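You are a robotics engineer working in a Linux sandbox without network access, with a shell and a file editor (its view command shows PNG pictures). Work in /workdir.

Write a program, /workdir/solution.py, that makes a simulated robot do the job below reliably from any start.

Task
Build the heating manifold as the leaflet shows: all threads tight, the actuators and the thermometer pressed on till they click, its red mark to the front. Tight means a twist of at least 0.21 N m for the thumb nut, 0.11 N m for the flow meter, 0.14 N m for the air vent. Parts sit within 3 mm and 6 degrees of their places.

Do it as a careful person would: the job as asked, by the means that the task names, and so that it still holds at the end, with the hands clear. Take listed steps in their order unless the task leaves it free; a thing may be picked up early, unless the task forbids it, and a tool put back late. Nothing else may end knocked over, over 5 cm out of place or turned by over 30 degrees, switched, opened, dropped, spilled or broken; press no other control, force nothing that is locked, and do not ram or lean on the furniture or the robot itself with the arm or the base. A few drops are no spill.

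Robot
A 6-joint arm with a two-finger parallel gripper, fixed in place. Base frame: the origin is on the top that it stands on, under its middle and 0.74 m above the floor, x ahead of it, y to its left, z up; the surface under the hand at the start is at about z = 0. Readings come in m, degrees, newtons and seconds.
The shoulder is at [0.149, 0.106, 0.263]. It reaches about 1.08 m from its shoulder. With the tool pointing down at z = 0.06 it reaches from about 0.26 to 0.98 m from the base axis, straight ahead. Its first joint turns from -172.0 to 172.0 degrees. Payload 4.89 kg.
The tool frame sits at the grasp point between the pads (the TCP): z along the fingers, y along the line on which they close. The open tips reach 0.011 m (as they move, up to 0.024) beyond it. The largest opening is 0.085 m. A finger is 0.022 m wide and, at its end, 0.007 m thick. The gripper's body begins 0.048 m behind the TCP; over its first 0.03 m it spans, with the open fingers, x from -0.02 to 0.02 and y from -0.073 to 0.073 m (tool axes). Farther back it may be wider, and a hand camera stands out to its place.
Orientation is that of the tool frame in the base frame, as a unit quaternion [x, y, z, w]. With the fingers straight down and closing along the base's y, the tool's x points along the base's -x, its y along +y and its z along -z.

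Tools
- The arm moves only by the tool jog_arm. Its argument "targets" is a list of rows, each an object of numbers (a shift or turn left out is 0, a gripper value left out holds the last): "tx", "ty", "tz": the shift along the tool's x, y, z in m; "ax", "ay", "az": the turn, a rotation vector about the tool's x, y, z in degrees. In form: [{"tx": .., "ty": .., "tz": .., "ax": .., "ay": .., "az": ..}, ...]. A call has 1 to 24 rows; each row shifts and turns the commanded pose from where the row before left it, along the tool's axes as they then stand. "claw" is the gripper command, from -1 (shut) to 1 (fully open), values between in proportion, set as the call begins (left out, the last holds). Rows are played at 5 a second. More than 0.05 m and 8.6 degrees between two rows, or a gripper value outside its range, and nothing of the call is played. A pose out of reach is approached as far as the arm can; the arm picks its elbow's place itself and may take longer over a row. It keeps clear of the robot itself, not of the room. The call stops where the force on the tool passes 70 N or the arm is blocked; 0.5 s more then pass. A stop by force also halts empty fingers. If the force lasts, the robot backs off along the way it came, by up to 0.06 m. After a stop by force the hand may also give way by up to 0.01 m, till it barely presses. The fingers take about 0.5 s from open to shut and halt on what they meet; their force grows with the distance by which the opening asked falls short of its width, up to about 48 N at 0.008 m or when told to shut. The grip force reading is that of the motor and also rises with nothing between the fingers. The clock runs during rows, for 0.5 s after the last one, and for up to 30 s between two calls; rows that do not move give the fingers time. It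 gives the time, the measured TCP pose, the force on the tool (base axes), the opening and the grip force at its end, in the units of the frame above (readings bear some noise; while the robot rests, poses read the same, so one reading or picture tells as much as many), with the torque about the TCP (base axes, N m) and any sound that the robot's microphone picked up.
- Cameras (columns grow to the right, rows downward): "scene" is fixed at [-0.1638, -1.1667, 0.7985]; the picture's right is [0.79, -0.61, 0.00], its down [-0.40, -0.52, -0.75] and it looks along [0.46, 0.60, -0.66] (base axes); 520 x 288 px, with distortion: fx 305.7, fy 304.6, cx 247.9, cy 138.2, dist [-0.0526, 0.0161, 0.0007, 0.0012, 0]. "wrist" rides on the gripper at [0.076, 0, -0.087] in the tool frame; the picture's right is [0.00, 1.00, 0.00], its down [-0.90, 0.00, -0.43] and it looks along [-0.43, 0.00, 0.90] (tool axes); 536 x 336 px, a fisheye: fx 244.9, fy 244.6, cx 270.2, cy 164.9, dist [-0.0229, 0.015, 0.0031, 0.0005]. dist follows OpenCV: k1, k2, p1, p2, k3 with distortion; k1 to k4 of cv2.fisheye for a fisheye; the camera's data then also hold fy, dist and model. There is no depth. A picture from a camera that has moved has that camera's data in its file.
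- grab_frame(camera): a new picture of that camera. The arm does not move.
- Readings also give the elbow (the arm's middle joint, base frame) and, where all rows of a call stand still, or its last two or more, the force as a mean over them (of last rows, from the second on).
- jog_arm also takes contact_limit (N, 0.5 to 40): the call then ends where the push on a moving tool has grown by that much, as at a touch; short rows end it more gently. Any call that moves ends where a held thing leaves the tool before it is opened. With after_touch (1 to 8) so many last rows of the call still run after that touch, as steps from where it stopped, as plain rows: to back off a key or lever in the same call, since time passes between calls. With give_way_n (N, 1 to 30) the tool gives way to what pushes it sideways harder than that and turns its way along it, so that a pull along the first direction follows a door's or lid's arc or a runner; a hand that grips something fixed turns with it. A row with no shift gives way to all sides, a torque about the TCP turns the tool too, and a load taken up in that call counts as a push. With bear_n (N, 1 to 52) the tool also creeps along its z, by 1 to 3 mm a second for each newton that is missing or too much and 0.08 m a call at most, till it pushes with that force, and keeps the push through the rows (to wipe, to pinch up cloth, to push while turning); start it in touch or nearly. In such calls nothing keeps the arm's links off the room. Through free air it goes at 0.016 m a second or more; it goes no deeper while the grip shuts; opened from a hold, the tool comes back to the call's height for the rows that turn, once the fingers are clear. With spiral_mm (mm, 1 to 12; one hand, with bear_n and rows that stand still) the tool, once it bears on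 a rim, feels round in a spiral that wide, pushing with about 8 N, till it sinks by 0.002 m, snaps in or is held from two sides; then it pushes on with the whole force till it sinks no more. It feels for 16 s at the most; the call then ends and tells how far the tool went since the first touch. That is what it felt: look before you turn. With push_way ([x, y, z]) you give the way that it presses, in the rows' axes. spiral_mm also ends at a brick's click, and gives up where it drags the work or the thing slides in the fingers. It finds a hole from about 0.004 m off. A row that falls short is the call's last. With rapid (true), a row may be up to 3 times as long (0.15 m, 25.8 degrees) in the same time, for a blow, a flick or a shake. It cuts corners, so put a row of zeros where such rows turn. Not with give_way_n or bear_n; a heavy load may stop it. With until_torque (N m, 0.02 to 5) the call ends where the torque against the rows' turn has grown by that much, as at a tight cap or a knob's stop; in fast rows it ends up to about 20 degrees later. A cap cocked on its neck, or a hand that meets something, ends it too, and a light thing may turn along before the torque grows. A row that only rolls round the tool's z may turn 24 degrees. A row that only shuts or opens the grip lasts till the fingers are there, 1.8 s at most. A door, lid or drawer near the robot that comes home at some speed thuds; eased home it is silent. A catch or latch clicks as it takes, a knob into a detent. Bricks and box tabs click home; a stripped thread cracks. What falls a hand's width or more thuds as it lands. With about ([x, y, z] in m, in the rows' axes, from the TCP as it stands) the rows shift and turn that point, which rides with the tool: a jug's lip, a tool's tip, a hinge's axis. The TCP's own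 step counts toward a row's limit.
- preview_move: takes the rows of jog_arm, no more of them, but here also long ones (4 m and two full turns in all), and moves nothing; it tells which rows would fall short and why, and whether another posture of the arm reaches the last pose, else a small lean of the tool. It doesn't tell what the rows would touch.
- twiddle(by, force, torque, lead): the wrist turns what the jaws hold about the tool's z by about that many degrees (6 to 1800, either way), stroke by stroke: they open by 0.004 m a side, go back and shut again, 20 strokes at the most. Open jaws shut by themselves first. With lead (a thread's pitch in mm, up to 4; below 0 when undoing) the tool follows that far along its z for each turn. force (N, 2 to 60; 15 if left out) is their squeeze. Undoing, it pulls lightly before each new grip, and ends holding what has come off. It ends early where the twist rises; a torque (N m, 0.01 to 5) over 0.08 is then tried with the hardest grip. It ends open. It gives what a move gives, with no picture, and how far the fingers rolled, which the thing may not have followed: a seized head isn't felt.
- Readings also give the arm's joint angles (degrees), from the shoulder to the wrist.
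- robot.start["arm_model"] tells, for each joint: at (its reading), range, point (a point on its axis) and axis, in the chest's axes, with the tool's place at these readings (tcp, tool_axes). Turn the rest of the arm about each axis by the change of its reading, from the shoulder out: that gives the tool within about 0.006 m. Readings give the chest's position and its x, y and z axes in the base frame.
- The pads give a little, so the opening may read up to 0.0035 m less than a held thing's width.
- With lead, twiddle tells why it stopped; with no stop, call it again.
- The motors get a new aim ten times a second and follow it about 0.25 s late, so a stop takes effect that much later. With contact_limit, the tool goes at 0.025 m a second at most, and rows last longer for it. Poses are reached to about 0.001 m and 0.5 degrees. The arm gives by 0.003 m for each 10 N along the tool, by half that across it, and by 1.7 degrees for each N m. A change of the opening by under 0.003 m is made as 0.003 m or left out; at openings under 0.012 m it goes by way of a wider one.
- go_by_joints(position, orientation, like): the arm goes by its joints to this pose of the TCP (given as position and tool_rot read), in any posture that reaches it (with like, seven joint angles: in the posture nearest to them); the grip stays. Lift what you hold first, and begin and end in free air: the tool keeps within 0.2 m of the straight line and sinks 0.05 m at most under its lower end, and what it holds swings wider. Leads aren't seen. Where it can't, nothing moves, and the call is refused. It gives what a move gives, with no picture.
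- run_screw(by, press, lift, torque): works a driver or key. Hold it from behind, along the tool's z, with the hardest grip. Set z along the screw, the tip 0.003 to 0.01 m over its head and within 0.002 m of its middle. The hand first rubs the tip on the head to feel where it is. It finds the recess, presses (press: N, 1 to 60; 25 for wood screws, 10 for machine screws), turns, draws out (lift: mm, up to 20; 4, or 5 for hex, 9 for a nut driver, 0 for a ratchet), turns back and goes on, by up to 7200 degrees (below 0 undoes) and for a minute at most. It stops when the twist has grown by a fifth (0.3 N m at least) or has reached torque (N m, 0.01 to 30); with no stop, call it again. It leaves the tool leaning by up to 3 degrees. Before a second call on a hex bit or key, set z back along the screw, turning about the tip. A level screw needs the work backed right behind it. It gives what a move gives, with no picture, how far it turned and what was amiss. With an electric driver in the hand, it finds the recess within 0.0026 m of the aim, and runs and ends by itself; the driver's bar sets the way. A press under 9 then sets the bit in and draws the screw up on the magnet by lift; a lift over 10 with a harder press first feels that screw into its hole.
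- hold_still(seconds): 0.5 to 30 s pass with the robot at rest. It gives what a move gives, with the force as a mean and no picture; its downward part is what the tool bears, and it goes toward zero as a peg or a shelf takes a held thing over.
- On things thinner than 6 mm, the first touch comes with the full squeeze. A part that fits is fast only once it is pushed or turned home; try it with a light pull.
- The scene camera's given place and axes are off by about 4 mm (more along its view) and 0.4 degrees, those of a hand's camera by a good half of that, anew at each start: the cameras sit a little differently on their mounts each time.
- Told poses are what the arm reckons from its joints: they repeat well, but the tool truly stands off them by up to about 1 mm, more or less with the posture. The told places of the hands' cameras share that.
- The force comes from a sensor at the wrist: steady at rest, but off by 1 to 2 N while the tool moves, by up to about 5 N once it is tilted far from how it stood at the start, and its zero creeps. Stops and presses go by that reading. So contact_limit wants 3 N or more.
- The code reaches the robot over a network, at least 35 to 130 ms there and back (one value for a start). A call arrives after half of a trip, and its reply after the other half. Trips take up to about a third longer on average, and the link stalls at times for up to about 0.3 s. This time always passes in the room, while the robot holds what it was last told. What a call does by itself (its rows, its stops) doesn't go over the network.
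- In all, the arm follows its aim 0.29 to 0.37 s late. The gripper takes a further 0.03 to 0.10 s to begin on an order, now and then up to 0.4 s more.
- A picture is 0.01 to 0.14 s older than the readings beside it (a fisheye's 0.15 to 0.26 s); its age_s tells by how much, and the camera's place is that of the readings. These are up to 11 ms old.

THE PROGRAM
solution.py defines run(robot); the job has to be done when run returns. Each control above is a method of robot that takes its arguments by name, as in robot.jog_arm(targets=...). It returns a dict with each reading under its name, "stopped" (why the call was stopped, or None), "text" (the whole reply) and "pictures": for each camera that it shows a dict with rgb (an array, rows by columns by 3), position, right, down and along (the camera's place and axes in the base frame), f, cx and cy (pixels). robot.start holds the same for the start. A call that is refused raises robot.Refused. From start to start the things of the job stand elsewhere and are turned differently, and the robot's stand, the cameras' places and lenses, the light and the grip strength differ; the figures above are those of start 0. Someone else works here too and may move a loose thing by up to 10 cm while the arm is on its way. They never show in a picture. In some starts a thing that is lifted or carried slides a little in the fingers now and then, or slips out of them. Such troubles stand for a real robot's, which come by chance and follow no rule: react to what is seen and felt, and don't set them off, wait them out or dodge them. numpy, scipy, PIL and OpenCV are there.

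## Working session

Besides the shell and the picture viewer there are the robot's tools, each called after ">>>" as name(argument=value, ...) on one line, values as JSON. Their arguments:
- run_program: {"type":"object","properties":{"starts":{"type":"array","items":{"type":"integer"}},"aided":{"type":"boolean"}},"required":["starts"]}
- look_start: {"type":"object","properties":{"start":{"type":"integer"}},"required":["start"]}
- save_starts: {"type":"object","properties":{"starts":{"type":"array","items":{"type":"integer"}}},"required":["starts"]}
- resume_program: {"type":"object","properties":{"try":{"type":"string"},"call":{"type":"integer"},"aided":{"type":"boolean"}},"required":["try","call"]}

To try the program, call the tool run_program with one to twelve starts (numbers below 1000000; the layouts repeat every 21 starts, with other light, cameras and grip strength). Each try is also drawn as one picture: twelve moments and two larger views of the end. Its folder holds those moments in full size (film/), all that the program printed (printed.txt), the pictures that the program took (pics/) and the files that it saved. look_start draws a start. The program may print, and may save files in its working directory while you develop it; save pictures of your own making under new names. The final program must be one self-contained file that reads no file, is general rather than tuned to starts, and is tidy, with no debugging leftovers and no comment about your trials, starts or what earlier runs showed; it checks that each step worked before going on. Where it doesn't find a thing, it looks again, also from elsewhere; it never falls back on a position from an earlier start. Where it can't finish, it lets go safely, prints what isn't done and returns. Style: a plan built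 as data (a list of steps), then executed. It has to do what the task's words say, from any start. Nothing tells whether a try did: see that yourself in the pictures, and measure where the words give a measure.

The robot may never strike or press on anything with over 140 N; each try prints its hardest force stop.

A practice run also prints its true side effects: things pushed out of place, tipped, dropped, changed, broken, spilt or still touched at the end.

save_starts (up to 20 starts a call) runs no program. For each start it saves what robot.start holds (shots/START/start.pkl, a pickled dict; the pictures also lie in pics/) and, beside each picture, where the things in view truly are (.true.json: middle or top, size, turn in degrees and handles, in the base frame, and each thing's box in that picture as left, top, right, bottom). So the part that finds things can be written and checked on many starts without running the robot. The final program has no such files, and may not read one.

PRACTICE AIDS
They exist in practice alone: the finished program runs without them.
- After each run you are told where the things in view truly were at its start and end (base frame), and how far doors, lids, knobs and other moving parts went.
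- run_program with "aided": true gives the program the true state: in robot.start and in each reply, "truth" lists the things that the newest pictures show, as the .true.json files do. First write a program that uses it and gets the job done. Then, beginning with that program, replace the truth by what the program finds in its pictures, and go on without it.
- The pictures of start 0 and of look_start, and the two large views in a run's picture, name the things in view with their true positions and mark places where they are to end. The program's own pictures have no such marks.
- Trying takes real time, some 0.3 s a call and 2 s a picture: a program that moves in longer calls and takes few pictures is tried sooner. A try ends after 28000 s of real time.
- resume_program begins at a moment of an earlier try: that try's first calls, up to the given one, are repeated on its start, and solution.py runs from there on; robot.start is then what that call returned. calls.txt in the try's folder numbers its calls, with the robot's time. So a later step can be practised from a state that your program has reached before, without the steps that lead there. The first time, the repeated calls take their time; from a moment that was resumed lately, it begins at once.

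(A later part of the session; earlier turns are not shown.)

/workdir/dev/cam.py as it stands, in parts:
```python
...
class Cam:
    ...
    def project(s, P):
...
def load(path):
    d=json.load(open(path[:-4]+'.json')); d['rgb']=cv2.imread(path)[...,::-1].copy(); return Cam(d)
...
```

```bash
cd /workdir; cat > dev/base.py <<'EOF'
import numpy as np, cv2, pickle, math
from scipy.spatial.transform import Rotation as Rot
def Rz(d): return Rot.from_euler('z',d,degrees=True).as_matrix()
def Ry(d): return Rot.from_euler('y',d,degrees=True).as_matrix()
def Rx(d): return Rot.from_euler('x',d,degrees=True).as_matrix()
DOWN=np.diag([-1.,1,-1])
def down(yaw): return Rz(yaw)@DOWN
CAMP=np.array([0.076,0,-0.087])
class Arm:
    def __init__(s,robot):
        s.r=robot; s.note(robot.start); s.shots=[]
    def note(s,r):
        s.last=r; s.p=np.array(r['position']); s.R=Rot.from_quat(r['tool_rot']).as_matrix(); return r
    def rows(s,p0,R0,p,R,step=0.045,turn=8.):
        rv=Rot.from_matrix(R0.T@R).as_rotvec(degrees=True)
        n=max(1,int(math.ceil(max(np.linalg.norm(p-p0)/step,np.linalg.norm(rv)/turn))))
        out=[];Rk=R0;dR=Rot.from_rotvec(rv/n,degrees=True).as_matrix()
        for k in range(n):
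            t=Rk.T@(p-p0)/n; out.append(dict(zip(('tx','ty','tz','ax','ay','az'),map(float,[*t,*(rv/n)])))); Rk=Rk@dR
        return out
    def go(s,p,R=None,step=0.045,turn=8.,**kw):
        p=np.array(p,float); R=s.R if R is None else R
        rows=s.rows(s.p,s.R,p,R,step,turn)
        for i in range(0,len(rows),24):
            r=s.note(s.r.jog_arm(targets=rows[i:i+24],**kw))
            if r['stopped']: print('STOP',r['stopped']); break
        print('go',np.round(p,4),'err',np.round((s.p-p)*1000,1),np.round(Rot.from_matrix(R.T@s.R).as_rotvec(degrees=True),2),'F',r['force'],'open',r['opening'],'t',r['clock'],'J',r['joint angles'])
        return r
    def claw(s,c,n=3):
        r=s.note(s.r.jog_arm(targets=[{}]*n,claw=c)); print('claw',c,r['opening'],r['grip_force'],r['force']); return r
    def snap(s,cam='wrist'):
        r=s.r.grab_frame(camera=cam); s.shots.append(r); return r
    def save(s): pickle.dump(s.shots,open('shots.pkl','wb'))
EOF
cat > dev/e1.py <<'EOF'
def run(robot):
    a=Arm(robot)
    R=Ry(-34.5)@DOWN
    n=np.array([-0.866,0,0.5]); up=np.array([0.5,0,0.866])
    def view(y,h,d):
        c=np.array([0.495,y,0.012])+up*h+n*d
        return c-R@CAMP
    a.go([0.4,-0.3,0.35],R)
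    a.go(view(-0.51,0.15,0.27),R); r=a.snap(); print(r.keys()); print(r['text'])
    for h in (0.24,0.155,0.075):
        ys=[-0.355,-0.458,-0.562,-0.665]
        for y in ys:
            a.go(view(y,h,0.145),R); a.snap()
    a.go([0.35,-0.5,0.3],DOWN)
    a.save()
EOF
cat dev/base.py dev/e1.py > solution.py
```

```text
(no output)
```

>>> run_program(starts=[0], aided=true)

```text
start 0: the program ran to its end; ended at 30 s after 28 calls; force stops 0; side effects: none; picture: runs/003_start0/film.png
truly, at the start (base frame, m): flow bar middle [0.318, -0.275, 0.052], turned 0.0 degrees; return bar middle [0.318, -0.195, 0.051], turned 0.0 degrees; clamp strap middle [0.237, -0.115, 0.019], turned -90.0 degrees; clamp strap middle [0.382, -0.081, 0.013], turned -64.0 degrees; lock ring middle [0.193, -0.552, 0.023], turned 102.0 degrees; adapter ring middle [0.19, -0.779, 0.018], turned -78.0 degrees; lock ring middle [0.097, -0.58, 0.011], turned -179.0 degrees; adapter ring middle [0.325, -0.863, 0.018], turned -94.0 degrees; lock ring middle [0.363, -0.782, 0.023], turned 124.0 degrees; adapter ring middle [0.436, -0.843, 0.018], turned -141.0 degrees; thumb nut middle [0.501, -0.904, 0.01], turned -91.0 degrees; thumb nut middle [0.487, -0.779, 0.02], turned 124.0 degrees; flow meter middle [0.2, -0.715, 0.05], turned -90.0 degrees; valve actuator middle [0.214, -0.907, 0.038], turned -12.0 degrees; flow meter middle [0.26, -0.715, 0.05], turned -90.0 degrees; valve actuator middle [0.313, -0.928, 0.038], turned -128.0 degrees
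truly, at the end (base frame, m): flow bar middle [0.318, -0.275, 0.052], turned 0.0 degrees; return bar middle [0.318, -0.195, 0.051], turned 0.0 degrees; clamp strap middle [0.237, -0.115, 0.019], turned -90.0 degrees; clamp strap middle [0.382, -0.081, 0.013], turned -64.0 degrees; lock ring middle [0.193, -0.552, 0.023], turned 102.0 degrees; adapter ring middle [0.19, -0.779, 0.018], turned -78.0 degrees; lock ring middle [0.097, -0.58, 0.011], turned -179.0 degrees; adapter ring middle [0.325, -0.863, 0.018], turned -94.0 degrees; lock ring middle [0.363, -0.782, 0.023], turned 124.0 degrees; adapter ring middle [0.436, -0.843, 0.018], turned -141.0 degrees; thumb nut middle [0.501, -0.904, 0.01], turned -91.0 degrees; thumb nut middle [0.487, -0.779, 0.02], turned 124.0 degrees; flow meter middle [0.2, -0.715, 0.05], turned -90.0 degrees; valve actuator middle [0.214, -0.907, 0.038], turned -12.0 degrees; flow meter middle [0.26, -0.715, 0.05], turned -90.0 degrees; valve actuator middle [0.313, -0.928, 0.038], turned -128.0 degrees
go [ 0.4  -0.3   0.35] err [-0.3  0.1  0.4] [ 0.22 -0.3  -0.07] F [-0.5, 1.4, -1.9] open 0.0852 t 1.7 J [-77.8, -18.2, 0.0, 128.0, 118.4, 56.1, -75.2]
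go [ 0.4481 -0.51    0.2482] err [-0.1  1.  -1.7] [-0.22  0.31  0.07] F [-0.5, 1.6, -1.7] open 0.0852 t 3.8 J [-77.4, 19.0, 0.0, 107.4, 134.6, 56.6, -74.9]
dict_keys(['stopped', 'text', 'taken', 'truth', 'pictures'])
taken
go [ 0.6013 -0.355   0.2637] err [-0.1 -1.2  0.9] [ 0.08  0.06 -0.14] F [-0.5, 1.3, -2.1] open 0.0852 t 6.4 J [-55.8, 16.5, 0.0, 111.8, 149.4, 62.2, -50.5]
go [ 0.6013 -0.458   0.2637] err [ 0.9  1.4 -0.7] [-0.08 -0.19  0.14] F [-1.0, 1.0, -2.3] open 0.0852 t 8.5 J [-61.2, 24.4, 0.0, 99.6, 142.4, 60.0, -56.1]
go [ 0.6013 -0.562   0.2637] err [-0.6  0.6  0. ] [-0.22 -0.05  0.07] F [-1.1, 1.0, -2.6] open 0.0852 t 10.0 J [-65.5, 33.6, 0.0, 84.0, 133.3, 58.9, -61.0]
go [ 0.6013 -0.665   0.2637] err [ 0.2  0.1 -0.1] [-0.25  0.2  -0.04] F [-0.9, 1.1, -1.8] open 0.0852 t 11.3 J [-68.6, 44.8, 0.0, 63.8, 122.4, 58.3, -64.7]
go [ 0.5588 -0.355   0.1901] err [ 1.5 -2.  -2.2] [ 0.47 -0.16 -0.03] F [-0.7, 1.1, -1.6] open 0.0852 t 14.5 J [-59.7, 20.9, 0.0, 120.7, 161.2, 60.9, -54.4]
go [ 0.5588 -0.458   0.1901] err [-0.5  1.2  0.5] [-0.04 -0.05  0.25] F [-0.5, 1.4, -1.8] open 0.0852 t 16.7 J [-65.0, 27.3, 0.0, 107.9, 151.3, 59.1, -60.3]
go [ 0.5588 -0.562   0.1901] err [ 0.5 -0.8  0. ] [-0.03  0.06 -0.11] F [-0.5, 1.4, -1.9] open 0.0852 t 18.2 J [-68.7, 36.0, 0.0, 91.9, 141.7, 58.2, -64.9]
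go [ 0.5588 -0.665   0.1901] err [-0.   0.9  0. ] [-0.25  0.2  -0.04] F [-1.1, 1.7, -1.7] open 0.0852 t 19.5 J [-71.6, 45.8, 0.0, 73.1, 130.8, 57.6, -68.3]
go [ 0.5188 -0.355   0.1208] err [ 1.4 -2.4 -0.9] [ 0.25 -0.05  0.04] F [-0.6, 0.8, -2.2] open 0.0852 t 22.6 J [-64.0, 27.0, 0.0, 126.8, 170.9, 59.6, -59.2]
go [ 0.5188 -0.458   0.1208] err [ 0.1  1.2 -0.4] [ 0.11  0.06 -0.03] F [-1.0, 1.3, -2.0] open 0.0852 t 24.8 J [-68.7, 32.4, 0.0, 113.9, 160.3, 58.2, -64.7]
go [ 0.5188 -0.562   0.1208] err [-0.1  0.   0.4] [-0.44 -0.19  0.14] F [-0.9, 1.4, -2.3] open 0.0852 t 26.1 J [-72.3, 39.8, 0.0, 97.8, 149.0, 57.0, -68.8]
go [ 0.5188 -0.665   0.1208] err [-1.   0.1  0.1] [-0.03  0.06 -0.11] F [-0.6, 1.9, -2.2] open 0.0852 t 27.4 J [-74.6, 48.6, 0.0, 79.4, 138.2, 57.0, -71.7]
go [ 0.35 -0.5   0.3 ] err [ 1.4  1.8 -1.3] [ 0.57 -0.23  0.34] F [-0.4, 0.1, -0.7] open 0.0852 t 29.5 J [-73.1, 12.5, 0.0, 98.1, 111.2, 90.0, -72.8]
```

```bash
cd /workdir; ls runs/003_start0 runs/003_start0/pics; cat runs/003_start0/calls.txt | head -8; python3 -c "
import pickle
s=pickle.load(open('runs/003_start0/shots.pkl','rb'))
print(s[0]['taken']); print(s[0]['truth']); print({k:v for k,v in s[0]['pictures']['wrist'].items() if k!='rgb'})
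import cv2,numpy as np
cv2.imwrite('v/l0.png',cv2.resize(s[0]['pictures']['wrist']['rgb'][...,::-1],None,fx=3,fy=3,interpolation=cv2.INTER_CUBIC))
"
```

```text
runs/003_start0:
calls.txt
film
film.png
pics
printed.txt
shots.pkl
solution.py

runs/003_start0/pics:
000_scene.json
000_scene.png
000_wrist.json
000_wrist.png
003_wrist.json
003_wrist.png
006_wrist.json
006_wrist.png
008_wrist.json
008_wrist.png
010_wrist.json
010_wrist.png
012_wrist.json
012_wrist.png
015_wrist.json
015_wrist.png
018_wrist.json
018_wrist.png
020_wrist.json
020_wrist.png
022_wrist.json
022_wrist.png
025_wrist.json
025_wrist.png
027_wrist.json
027_wrist.png
029_wrist.json
029_wrist.png
031_wrist.json
031_wrist.png
1 1.7 s jog_arm
2 3.8 s jog_arm
3 3.9 s grab_frame
4 6.4 s jog_arm
5 6.4 s grab_frame
6 8.5 s jog_arm
7 8.6 s grab_frame
8 10.0 s jog_arm

[{'name': 'flow bar', 'centre': [0.318, -0.275, 0.052], 'size': [0.301, 0.036, 0.07], 'yaw': 0.0, 'tilt': 0, 'foot_top_z': [0.017, 0.087]}, {'name': 'return bar', 'centre': [0.318, -0.195, 0.051], 'size': [0.301, 0.036, 0.067], 'yaw': 0.0, 'tilt': 0, 'foot_top_z': [0.017, 0.084]}, {'name': 'clamp strap', 'centre': [0.237, -0.115, 0.019], 'size': [0.024, 0.134, 0.013], 'yaw': -90.0, 'tilt': 0, 'foot_top_z': [0.012, 0.025]}, {'name': 'clamp strap', 'centre': [0.382, -0.081, 0.013], 'size': [0.024, 0.134, 0.013], 'yaw': -64.0, 'tilt': 6, 'foot_top_z': [0.0, 0.027]}, {'name': 'lock ring', 'centre': [0.193, -0.552, 0.023], 'size': [0.03, 0.03, 0.022], 'yaw': 102.0, 'tilt': 0, 'foot_top_z': [0.012, 0.034]}, {'name': 'adapter ring', 'centre': [0.19, -0.779, 0.018], 'size': [0.043, 0.043, 0.012], 'yaw': -78.0, 'tilt': 0, 'foot_top_z': [0.012, 0.024]}, {'name': 'lock ring', 'centre': [0.097, -0.58, 0.011], 'size': [0.03, 0.03, 0.022], 'yaw': -179.0, 'tilt':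 0, 'foot_top_z': [0.0, 0.022]}, {'name': 'adapter ring', 'centre': [0.325, -0.863, 0.018], 'size': [0.043, 0.043, 0.012], 'yaw': -94.0, 'tilt': 0, 'foot_top_z': [0.012, 0.024]}, {'name': 'lock ring', 'centre': [0.363, -0.782, 0.023], 'size': [0.03, 0.03, 0.022], 'yaw': 124.0, 'tilt': 0, 'foot_top_z': [0.012, 0.034]}, {'name': 'adapter ring', 'centre': [0.436, -0.843, 0.018], 'size': [0.043, 0.043, 0.012], 'yaw': -141.0, 'tilt': 0, 'foot_top_z': [0.012, 0.024]}, {'name': 'thumb nut', 'centre': [0.501, -0.904, 0.01], 'size': [0.03, 0.03, 0.016], 'yaw': -91.0, 'tilt': 18, 'foot_top_z': [-0.002, 0.023]}, {'name': 'thumb nut', 'centre': [0.487, -0.779, 0.02], 'size': [0.03, 0.03, 0.016], 'yaw': 124.0, 'tilt': 0, 'foot_top_z': [0.012, 0.028]}, {'name': 'flow meter', 'centre': [0.2, -0.715, 0.05], 'size': [0.022, 0.022, 0.062], 'yaw': -90.0, 'tilt': 0, 'foot_top_z': [0.019, 0.081]}, {'name': 'valve actuator', 'centre': [0.214, -0.907, 0.038], 'size': [0.043, 0.043, 0.051], 'yaw': -12.0, 'tilt': 0, 'foot_top_z': [0.012, 0.063]}, {'name': 'flow meter', 'centre': [0.26, -0.715, 0.05], 'size': [0.022, 0.022, 0.062], 'yaw': -90.0, 'tilt': 0, 'foot_top_z': [0.019, 0.081]}, {'name': 'valve actuator', 'centre': [0.313, -0.928, 0.038], 'size': [0.043, 0.043, 0.051], 'yaw': -128.0, 'tilt': 0, 'foot_top_z': [0.012, 0.063]}]
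{'position': array([ 0.3365, -0.5095,  0.2748]), 'right': array([-0.0012,  1.    ,  0.0049]), 'down': array([ 0.5045, -0.0036,  0.8634]), 'along': array([ 0.8634,  0.0036, -0.5045]), 'f': 244.9, 'cx': 270.2, 'cy': 164.9, 'fy': 244.6, 'dist': array([-0.0229,  0.015 ,  0.0031,  0.0005]), 'model': 'fisheye', 'age_s': 0.196}
```

View /workdir/v/l0.png

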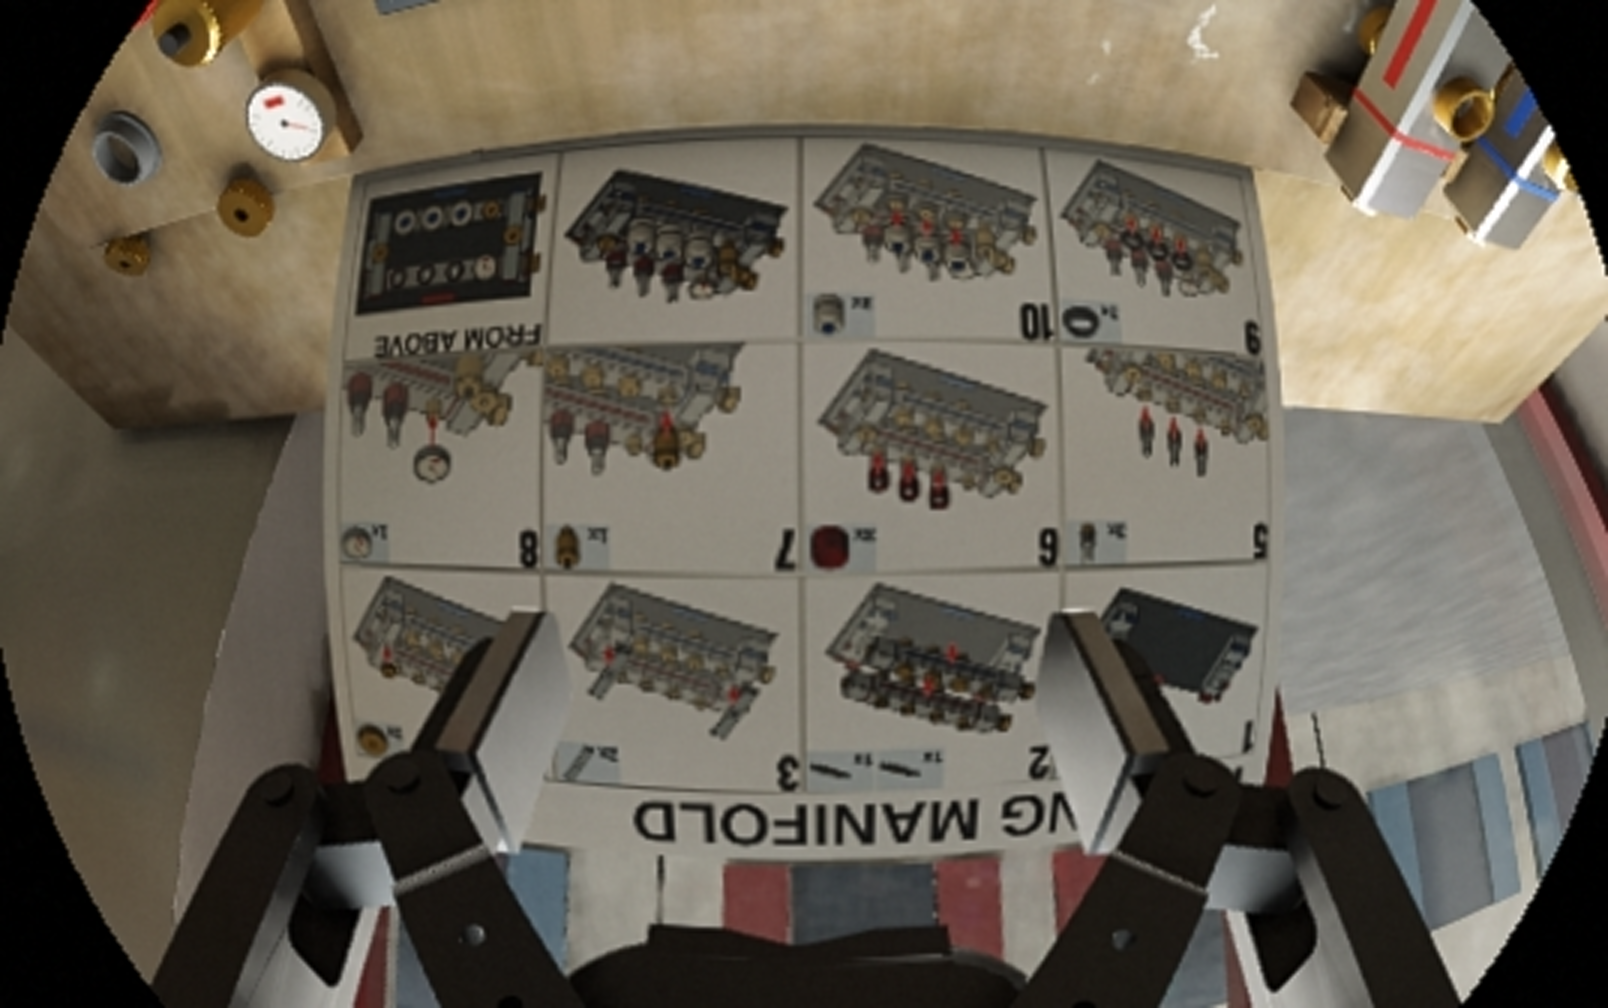

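```bash
cd /workdir/dev; cat > leaf.py <<'EOF'
from cam import *
s=pickle.load(open('../runs/003_start0/shots.pkl','rb'))
up=np.array([0.5,0,0.866]);k=1;tiles=[]
for h in (0.225,0.142,0.055):
    for y in [-0.355,-0.458,-0.562,-0.665]:
        c=Cam(s[k]['pictures']['wrist']);k+=1
        u,v=np.meshgrid(np.linspace(-.06,.06,760),np.linspace(-.052,.052,660))
        P=np.array([0.495,y,0.012])+up*(h-v[...,None])+np.array([0,-1,0])*u[...,None]
        m=c.project(P).astype(np.float32)
        im=cv2.remap(c.rgb[...,::-1],m[...,0],m[...,1],cv2.INTER_LANCZOS4)
        tiles.append((255*(im/255.)**0.75).astype(np.uint8))
for r in range(3):
    t=tiles[r*4:r*4+4]
    cv2.imwrite(f'../v/leaf{r}.png',np.vstack([np.hstack(t[:2]),np.hstack(t[2:])]))
EOF
python3 leaf.py
```

```text
(no output)
```

View /workdir/v/leaf0.png

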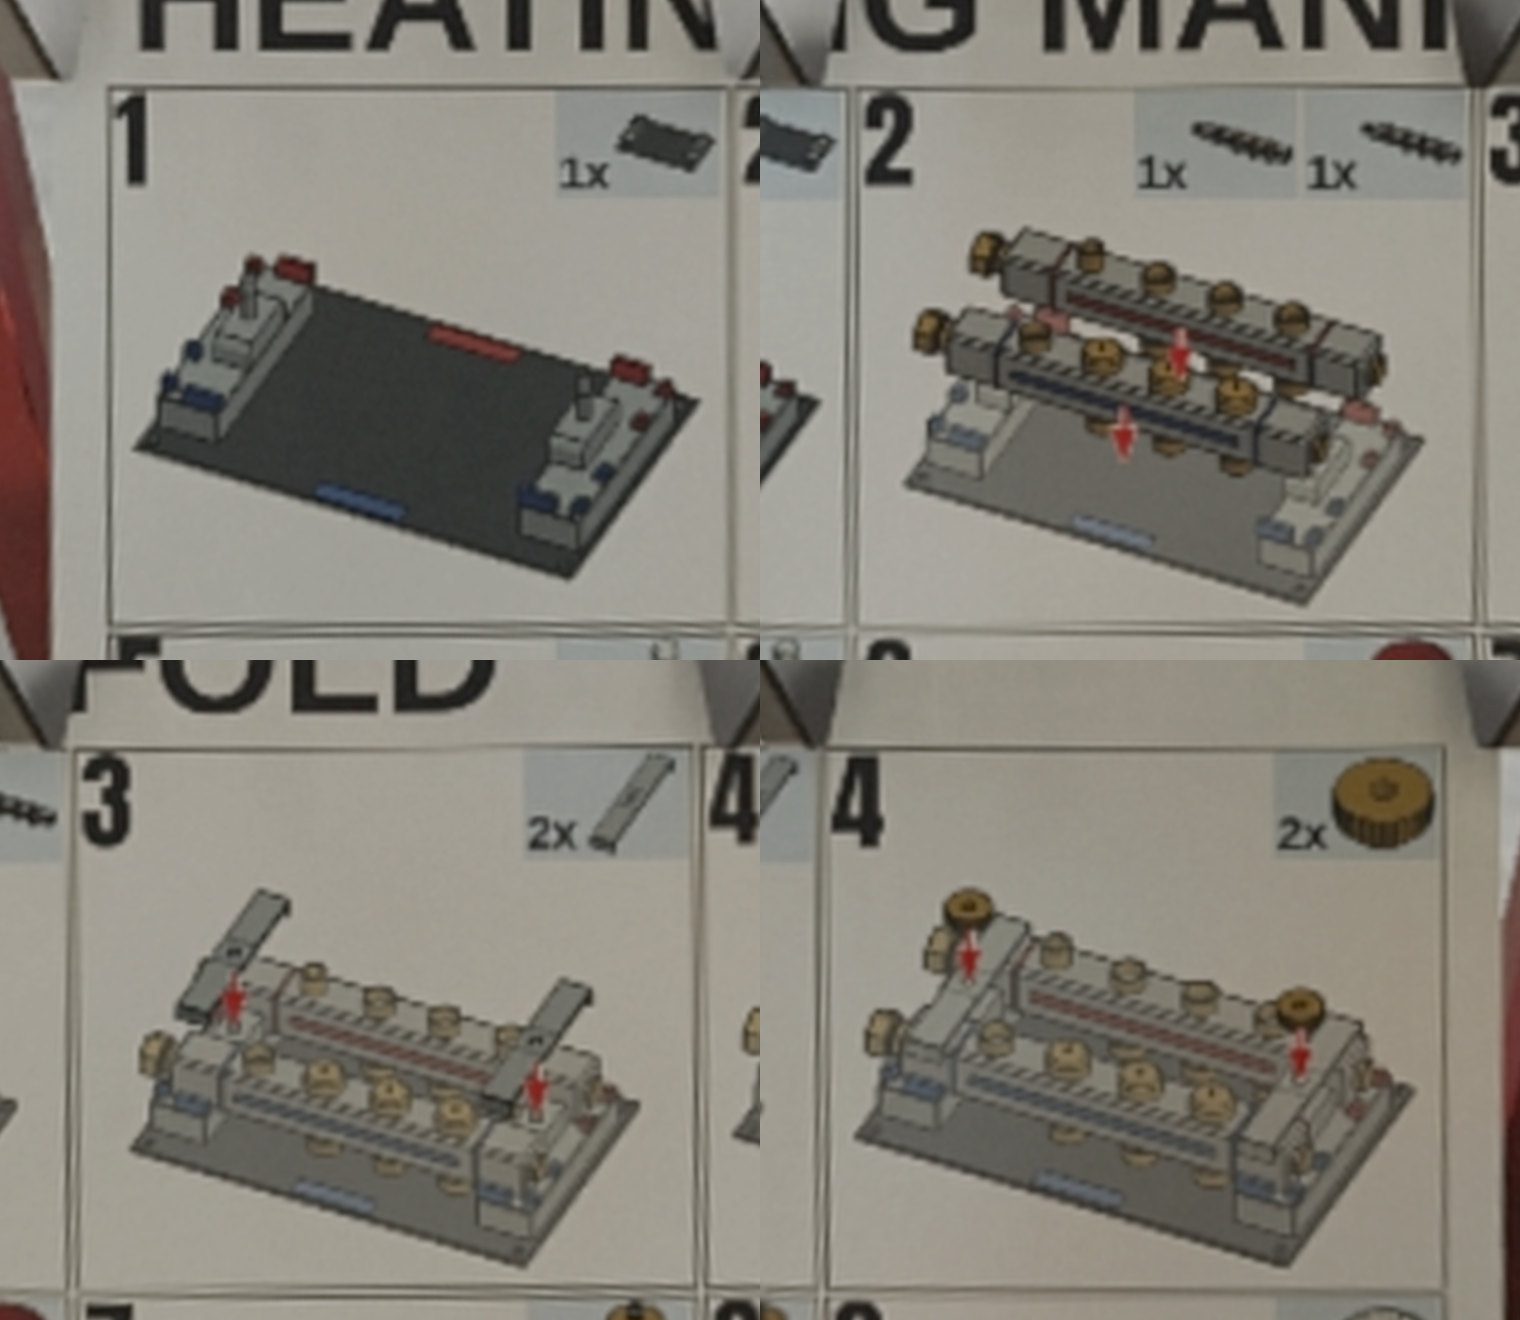

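View /workdir/v/leaf1.png

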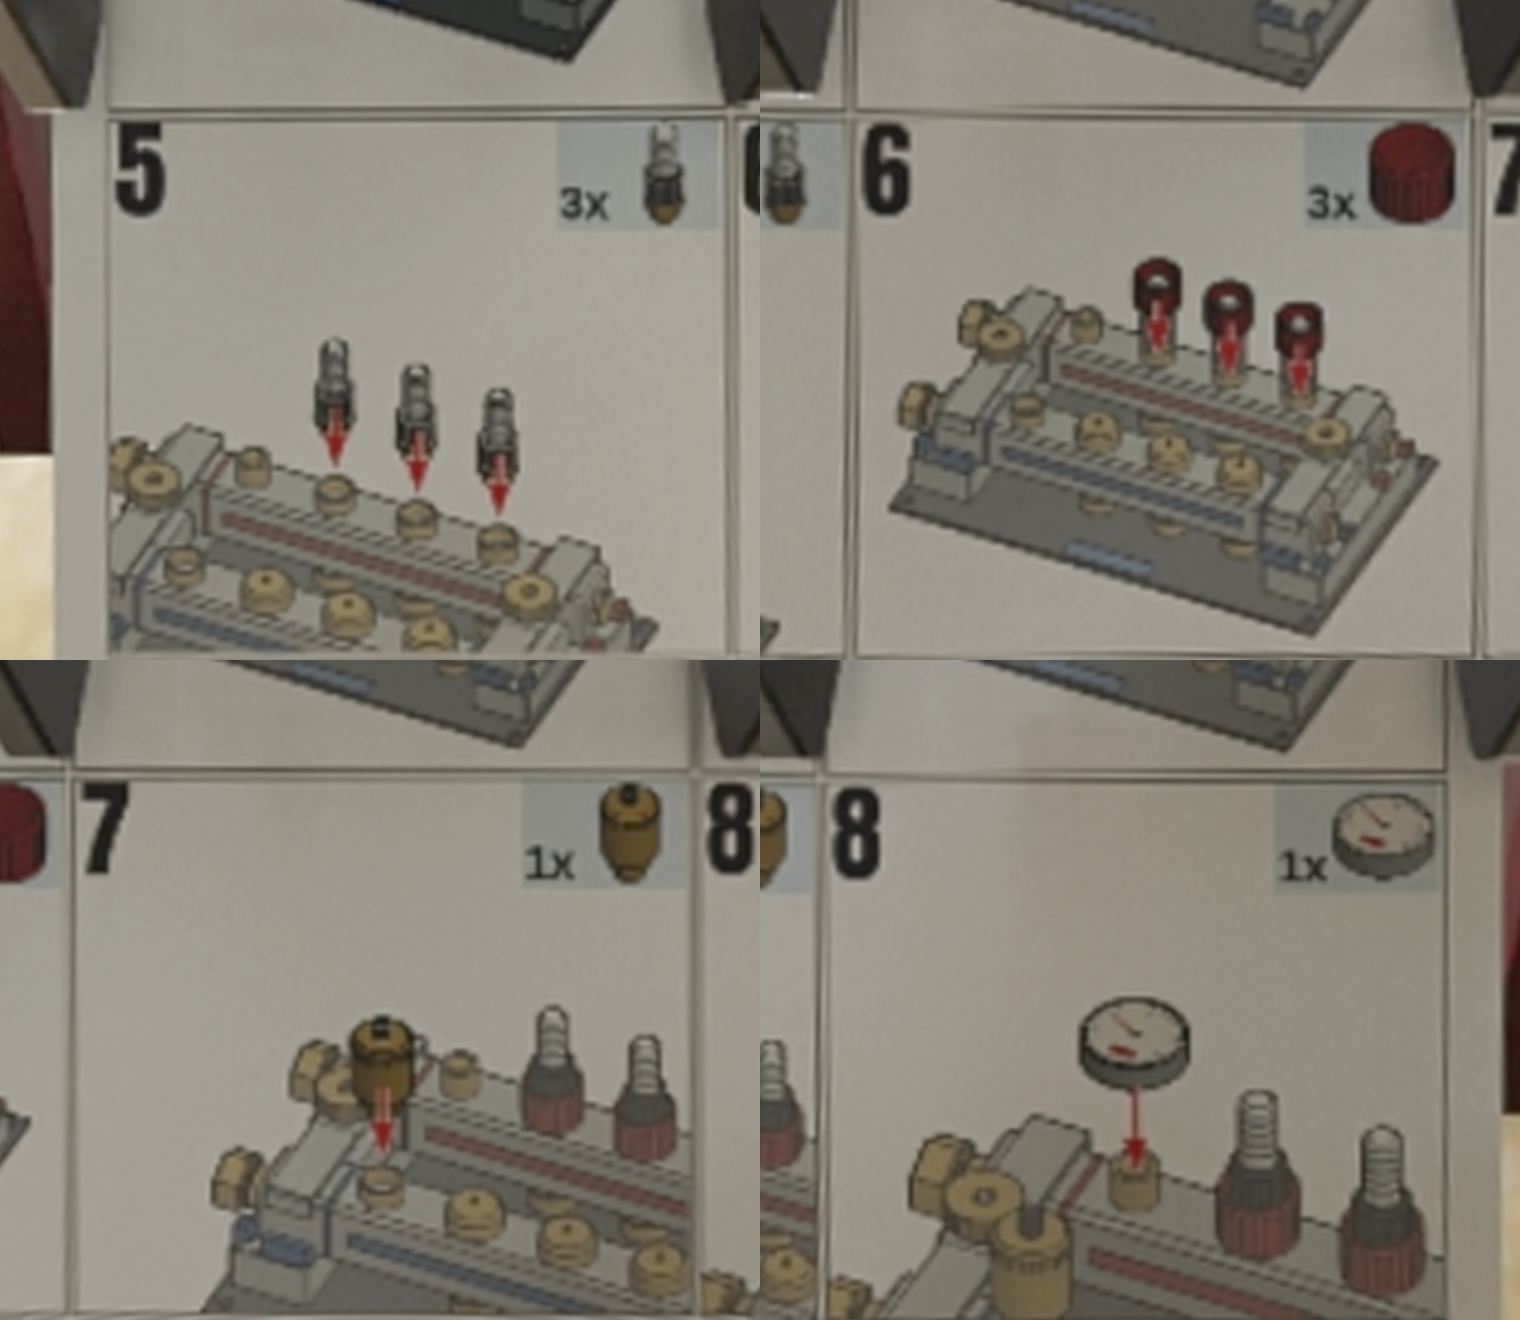

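View /workdir/v/leaf2.png

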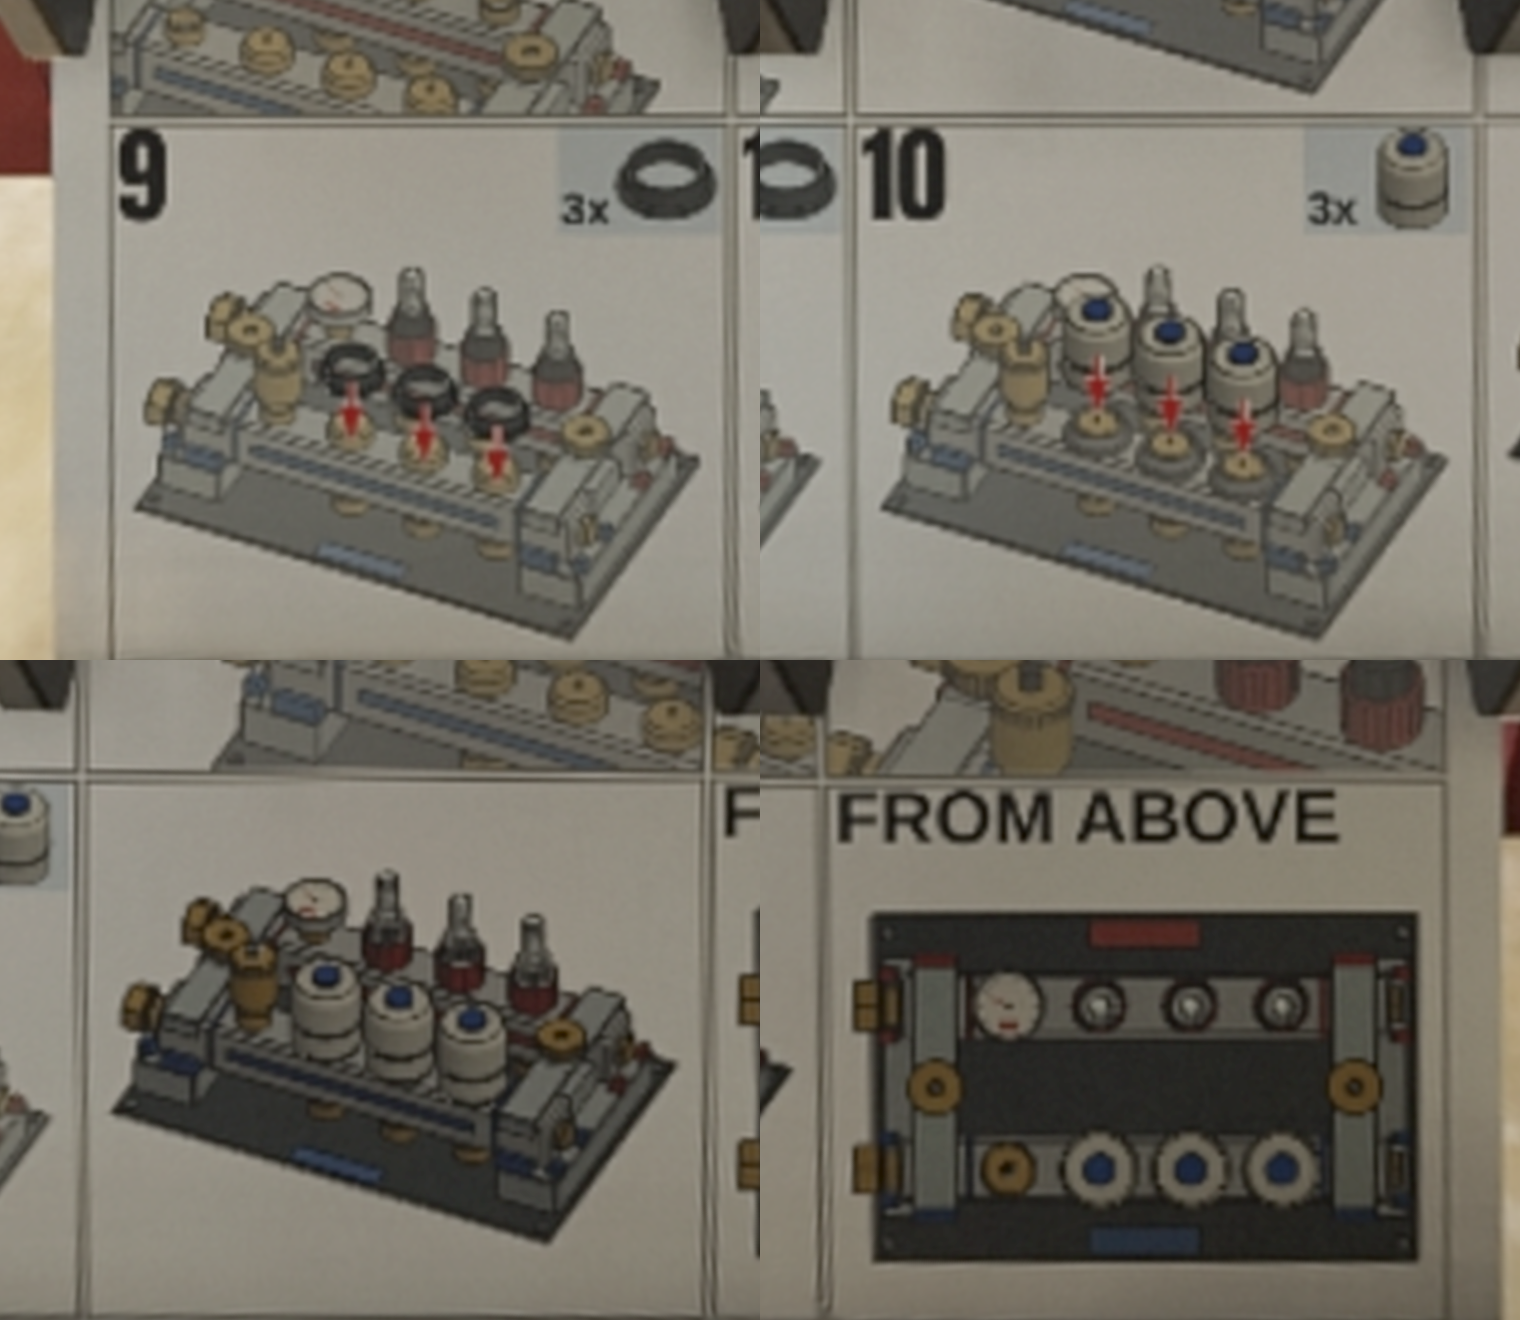

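```bash
cd /workdir; cat > dev/e2.py <<'EOF'
CAMDIR=np.array([-0.43,0,0.90])/np.hypot(.43,.9)
def run(robot):
    a=Arm(robot)
    def view(tgt,yaw,tilt,d,name):
        R=Rz(yaw)@Ry(-tilt)@DOWN
        c=np.array(tgt)-R@CAMDIR*d
        p=c-R@CAMP
        a.go(p,R); a.go(p,R); r=a.snap(); r['name']=name
    a.go([0.35,-0.3,0.3],DOWN)
    view([0.32,-0.24,0.06],0,-25.5,0.25,'bars top')
    view([0.25,-0.24,0.07],0,-25.5,0.17,'bars top1')
    view([0.39,-0.24,0.07],0,-25.5,0.17,'bars top2')
    view([0.38,-0.08,0.02],0,0,0.16,'strap')
    a.go([0.35,-0.2,0.3],DOWN)
    view([0.32,-0.275,0.05],90,25,0.2,'flow side')
    a.go([0.35,-0.3,0.3],DOWN)
    view([0.32,-0.51,0.04],0,-25.5,0.25,'plate top')
    view([0.32,-0.40,0.04],0,-25.5,0.18,'plate left')
    view([0.32,-0.63,0.04],0,-25.5,0.18,'plate right')
    view([0.32,-0.51,0.04],0,15,0.2,'plate front')
    a.go([0.32,-0.5,0.25],down(-90))
    view([0.32,-0.63,0.04],-90,15,0.17,'bracket from inside')
    view([0.26,-0.715,0.05],-90,25,0.18,'rack1')
    view([0.38,-0.715,0.05],-90,25,0.18,'rack2')
    view([0.40,-0.715,0.05],-90,-25.5,0.17,'rack top')
    view([0.40,-0.80,0.02],-90,0,0.19,'loose')
    view([0.27,-0.90,0.04],-90,20,0.19,'act')
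    a.go([0.25,-0.7,0.25],down(0))
    view([0.193,-0.552,0.023],0,15,0.15,'lock')
    view([0.19,-0.779,0.02],0,15,0.15,'adapter')
    a.go([0.35,-0.5,0.3],DOWN)
    a.snap('scene')
    a.save()
EOF
cat dev/base.py dev/e2.py > solution.py
```

```text
(no output)
```

>>> run_program(starts=[0], aided=true)

```text
start 0: the program ran to its end; ended at 60 s after 58 calls; force stops 0; side effects: none; picture: runs/004_start0/film.png
truly, at the start (base frame, m): flow bar middle [0.318, -0.275, 0.052], turned 0.0 degrees; return bar middle [0.318, -0.195, 0.051], turned 0.0 degrees; clamp strap middle [0.237, -0.115, 0.019], turned -90.0 degrees; clamp strap middle [0.382, -0.081, 0.013], turned -64.0 degrees; lock ring middle [0.193, -0.552, 0.023], turned 102.0 degrees; adapter ring middle [0.19, -0.779, 0.018], turned -78.0 degrees; lock ring middle [0.097, -0.58, 0.011], turned -179.0 degrees; adapter ring middle [0.325, -0.863, 0.018], turned -94.0 degrees; lock ring middle [0.363, -0.782, 0.023], turned 124.0 degrees; adapter ring middle [0.436, -0.843, 0.018], turned -141.0 degrees; thumb nut middle [0.501, -0.904, 0.01], turned -91.0 degrees; thumb nut middle [0.487, -0.779, 0.02], turned 124.0 degrees; flow meter middle [0.2, -0.715, 0.05], turned -90.0 degrees; valve actuator middle [0.214, -0.907, 0.038], turned -12.0 degrees; flow meter middle [0.26, -0.715, 0.05], turned -90.0 degrees; valve actuator middle [0.313, -0.928, 0.038], turned -128.0 degrees
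truly, at the end (base frame, m): flow bar middle [0.317, -0.275, 0.052], turned 0.0 degrees; return bar middle [0.317, -0.196, 0.051], turned 0.0 degrees; clamp strap middle [0.237, -0.115, 0.019], turned -90.0 degrees; clamp strap middle [0.382, -0.081, 0.013], turned -64.0 degrees; lock ring middle [0.193, -0.552, 0.023], turned 102.0 degrees; adapter ring middle [0.157, -0.783, 0.018], turned -72.0 degrees; lock ring middle [0.097, -0.58, 0.011], turned -179.0 degrees; adapter ring middle [0.325, -0.863, 0.018], turned -94.0 degrees; lock ring middle [0.363, -0.782, 0.023], turned 124.0 degrees; adapter ring middle [0.436, -0.843, 0.018], turned -141.0 degrees; thumb nut middle [0.501, -0.904, 0.01], turned -91.0 degrees; thumb nut middle [0.487, -0.779, 0.02], turned 124.0 degrees; flow meter middle [0.223, -0.765, 0.023], turned -141.0 degrees; valve actuator middle [0.214, -0.907, 0.038], turned -12.0 degrees; flow meter middle [0.26, -0.715, 0.05], turned -90.0 degrees; valve actuator middle [0.313, -0.928, 0.038], turned -128.0 degrees
[-77.5, 34.9, 0.0, 104.8, 154.8, 93.2, 12.1]
go [ 0.26   -0.6817  0.1177] err [-0.5 -0.2 -0.5] [ 0.06  0.25 -0.1 ] F [0.1, 0.3, 0.2] open 0.0852 t 37.3 J [-83.6, 37.7, 0.0, 103.0, 165.3, 92.7, 5.7]
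go [ 0.26   -0.6817  0.1177] err [-0.1  0.1 -0.6] [ 0.14  0.17 -0.11] F [0.1, 0.4, 0.0] open 0.0852 t 38.1 J [-83.6, 37.8, 0.0, 103.1, 165.5, 92.8, 5.7]
go [ 0.38   -0.6817  0.1177] err [ 0.6 -0.5  0.9] [-0.15 -0.07  0.45] F [0.1, 0.3, 0.2] open 0.0852 t 39.6 J [-72.8, 42.0, 0.0, 93.9, 160.1, 97.1, 16.2]
go [ 0.38   -0.6817  0.1177] err [-0.4  0.1 -0.1] [-0.05  0.17 -0.24] F [0.1, 0.4, 0.1] open 0.0852 t 40.4 J [-72.8, 42.0, 0.0, 93.9, 159.8, 97.1, 15.5]
go [ 0.4    -0.746   0.1088] err [-0.8  1.5  0.1] [-0.21 -0.83  0.2 ] F [-0.9, -0.4, -1.1] open 0.0852 t 42.8 J [-76.6, 80.2, 0.0, 4.7, 61.0, 84.3, 12.4]
go [ 0.4    -0.746   0.1088] err [-0.9  1.6  0. ] [-0.13 -0.75  0.22] F [-0.8, -0.5, -1.1] open 0.0852 t 43.6 J [-76.6, 80.3, 0.0, 4.7, 60.9, 84.3, 12.3]
go [ 0.4    -0.7941  0.1044] err [-0.4  0.8 -0.3] [-0.    0.16 -0.32] F [-0.4, 0.2, -0.8] open 0.0852 t 45.1 J [-75.8, 62.7, 0.0, 43.8, 106.3, 90.0, 13.9]
go [ 0.4    -0.7941  0.1044] err [ 0.7  0.1 -0.2] [-0.08  0.08  0.16] F [0.5, 0.0, -0.7] open 0.0852 t 46.0 J [-75.7, 62.8, 0.0, 43.6, 106.2, 90.0, 14.5]
go [ 0.27   -0.8656  0.1173] err [-1.  -0.2  0.8] [-0.24 -0.28  0.04] F [0.9, 0.2, -0.2] open 0.0852 t 47.5 J [-84.6, 57.2, 0.0, 60.5, 137.9, 91.6, 5.1]
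go [ 0.27   -0.8656  0.1173] err [ 0.8 -0.2 -0. ] [ 0.17 -0.03  0.05] F [0.6, 0.5, 0.0] open 0.0852 t 48.3 J [-84.4, 57.4, 0.0, 60.1, 137.4, 92.1, 5.2]
go [ 0.25 -0.7   0.25] err [ 0.6 -0.2  0.5] [-0.34  0.    0.11] F [0.1, -0.2, -1.1] open 0.0852 t 51.5 J [-85.4, 34.6, 0.0, 73.2, 107.5, 90.0, -85.3]
go [ 0.1914 -0.552   0.0726] err [-0.8 -0.3 -1. ] [ 0.23  0.07 -0.03] F [0.2, 0.0, -1.0] open 0.0852 t 53.4 J [-96.9, 30.3, 0.0, 114.7, 143.5, 75.2, -97.1]
go [ 0.1914 -0.552   0.0726] err [ 0.6 -0.1  0.4] [-0.34 -0.06  0.04] F [-0.2, 0.4, -1.4] open 0.0852 t 54.2 J [-96.8, 30.3, 0.0, 114.4, 142.6, 75.1, -97.0]
go [ 0.1884 -0.779   0.0696] err [-0.6  0.   1.3] [-0.01 -0.06 -0.11] F [-0.4, 1.1, -1.6] open 0.0852 t 56.1 J [-95.1, 53.1, 0.0, 69.4, 121.1, 75.0, -95.4]
go [ 0.1884 -0.779   0.0696] err [-0.1 -0.1  0.3] [ 0.08 -0.06 -0.24] F [-0.2, 0.9, -1.3] open 0.0852 t 57.0 J [-95.1, 53.1, 0.0, 69.7, 121.6, 74.9, -95.4]
go [ 0.35 -0.5   0.3 ] err [ 2.9  0.3 -1.1] [0.34 0.   0.34] F [0.0, 0.1, -0.7] open 0.0852 t 59.5 J [-73.0, 12.9, 0.0, 97.5, 110.7, 90.0, -72.7]
```

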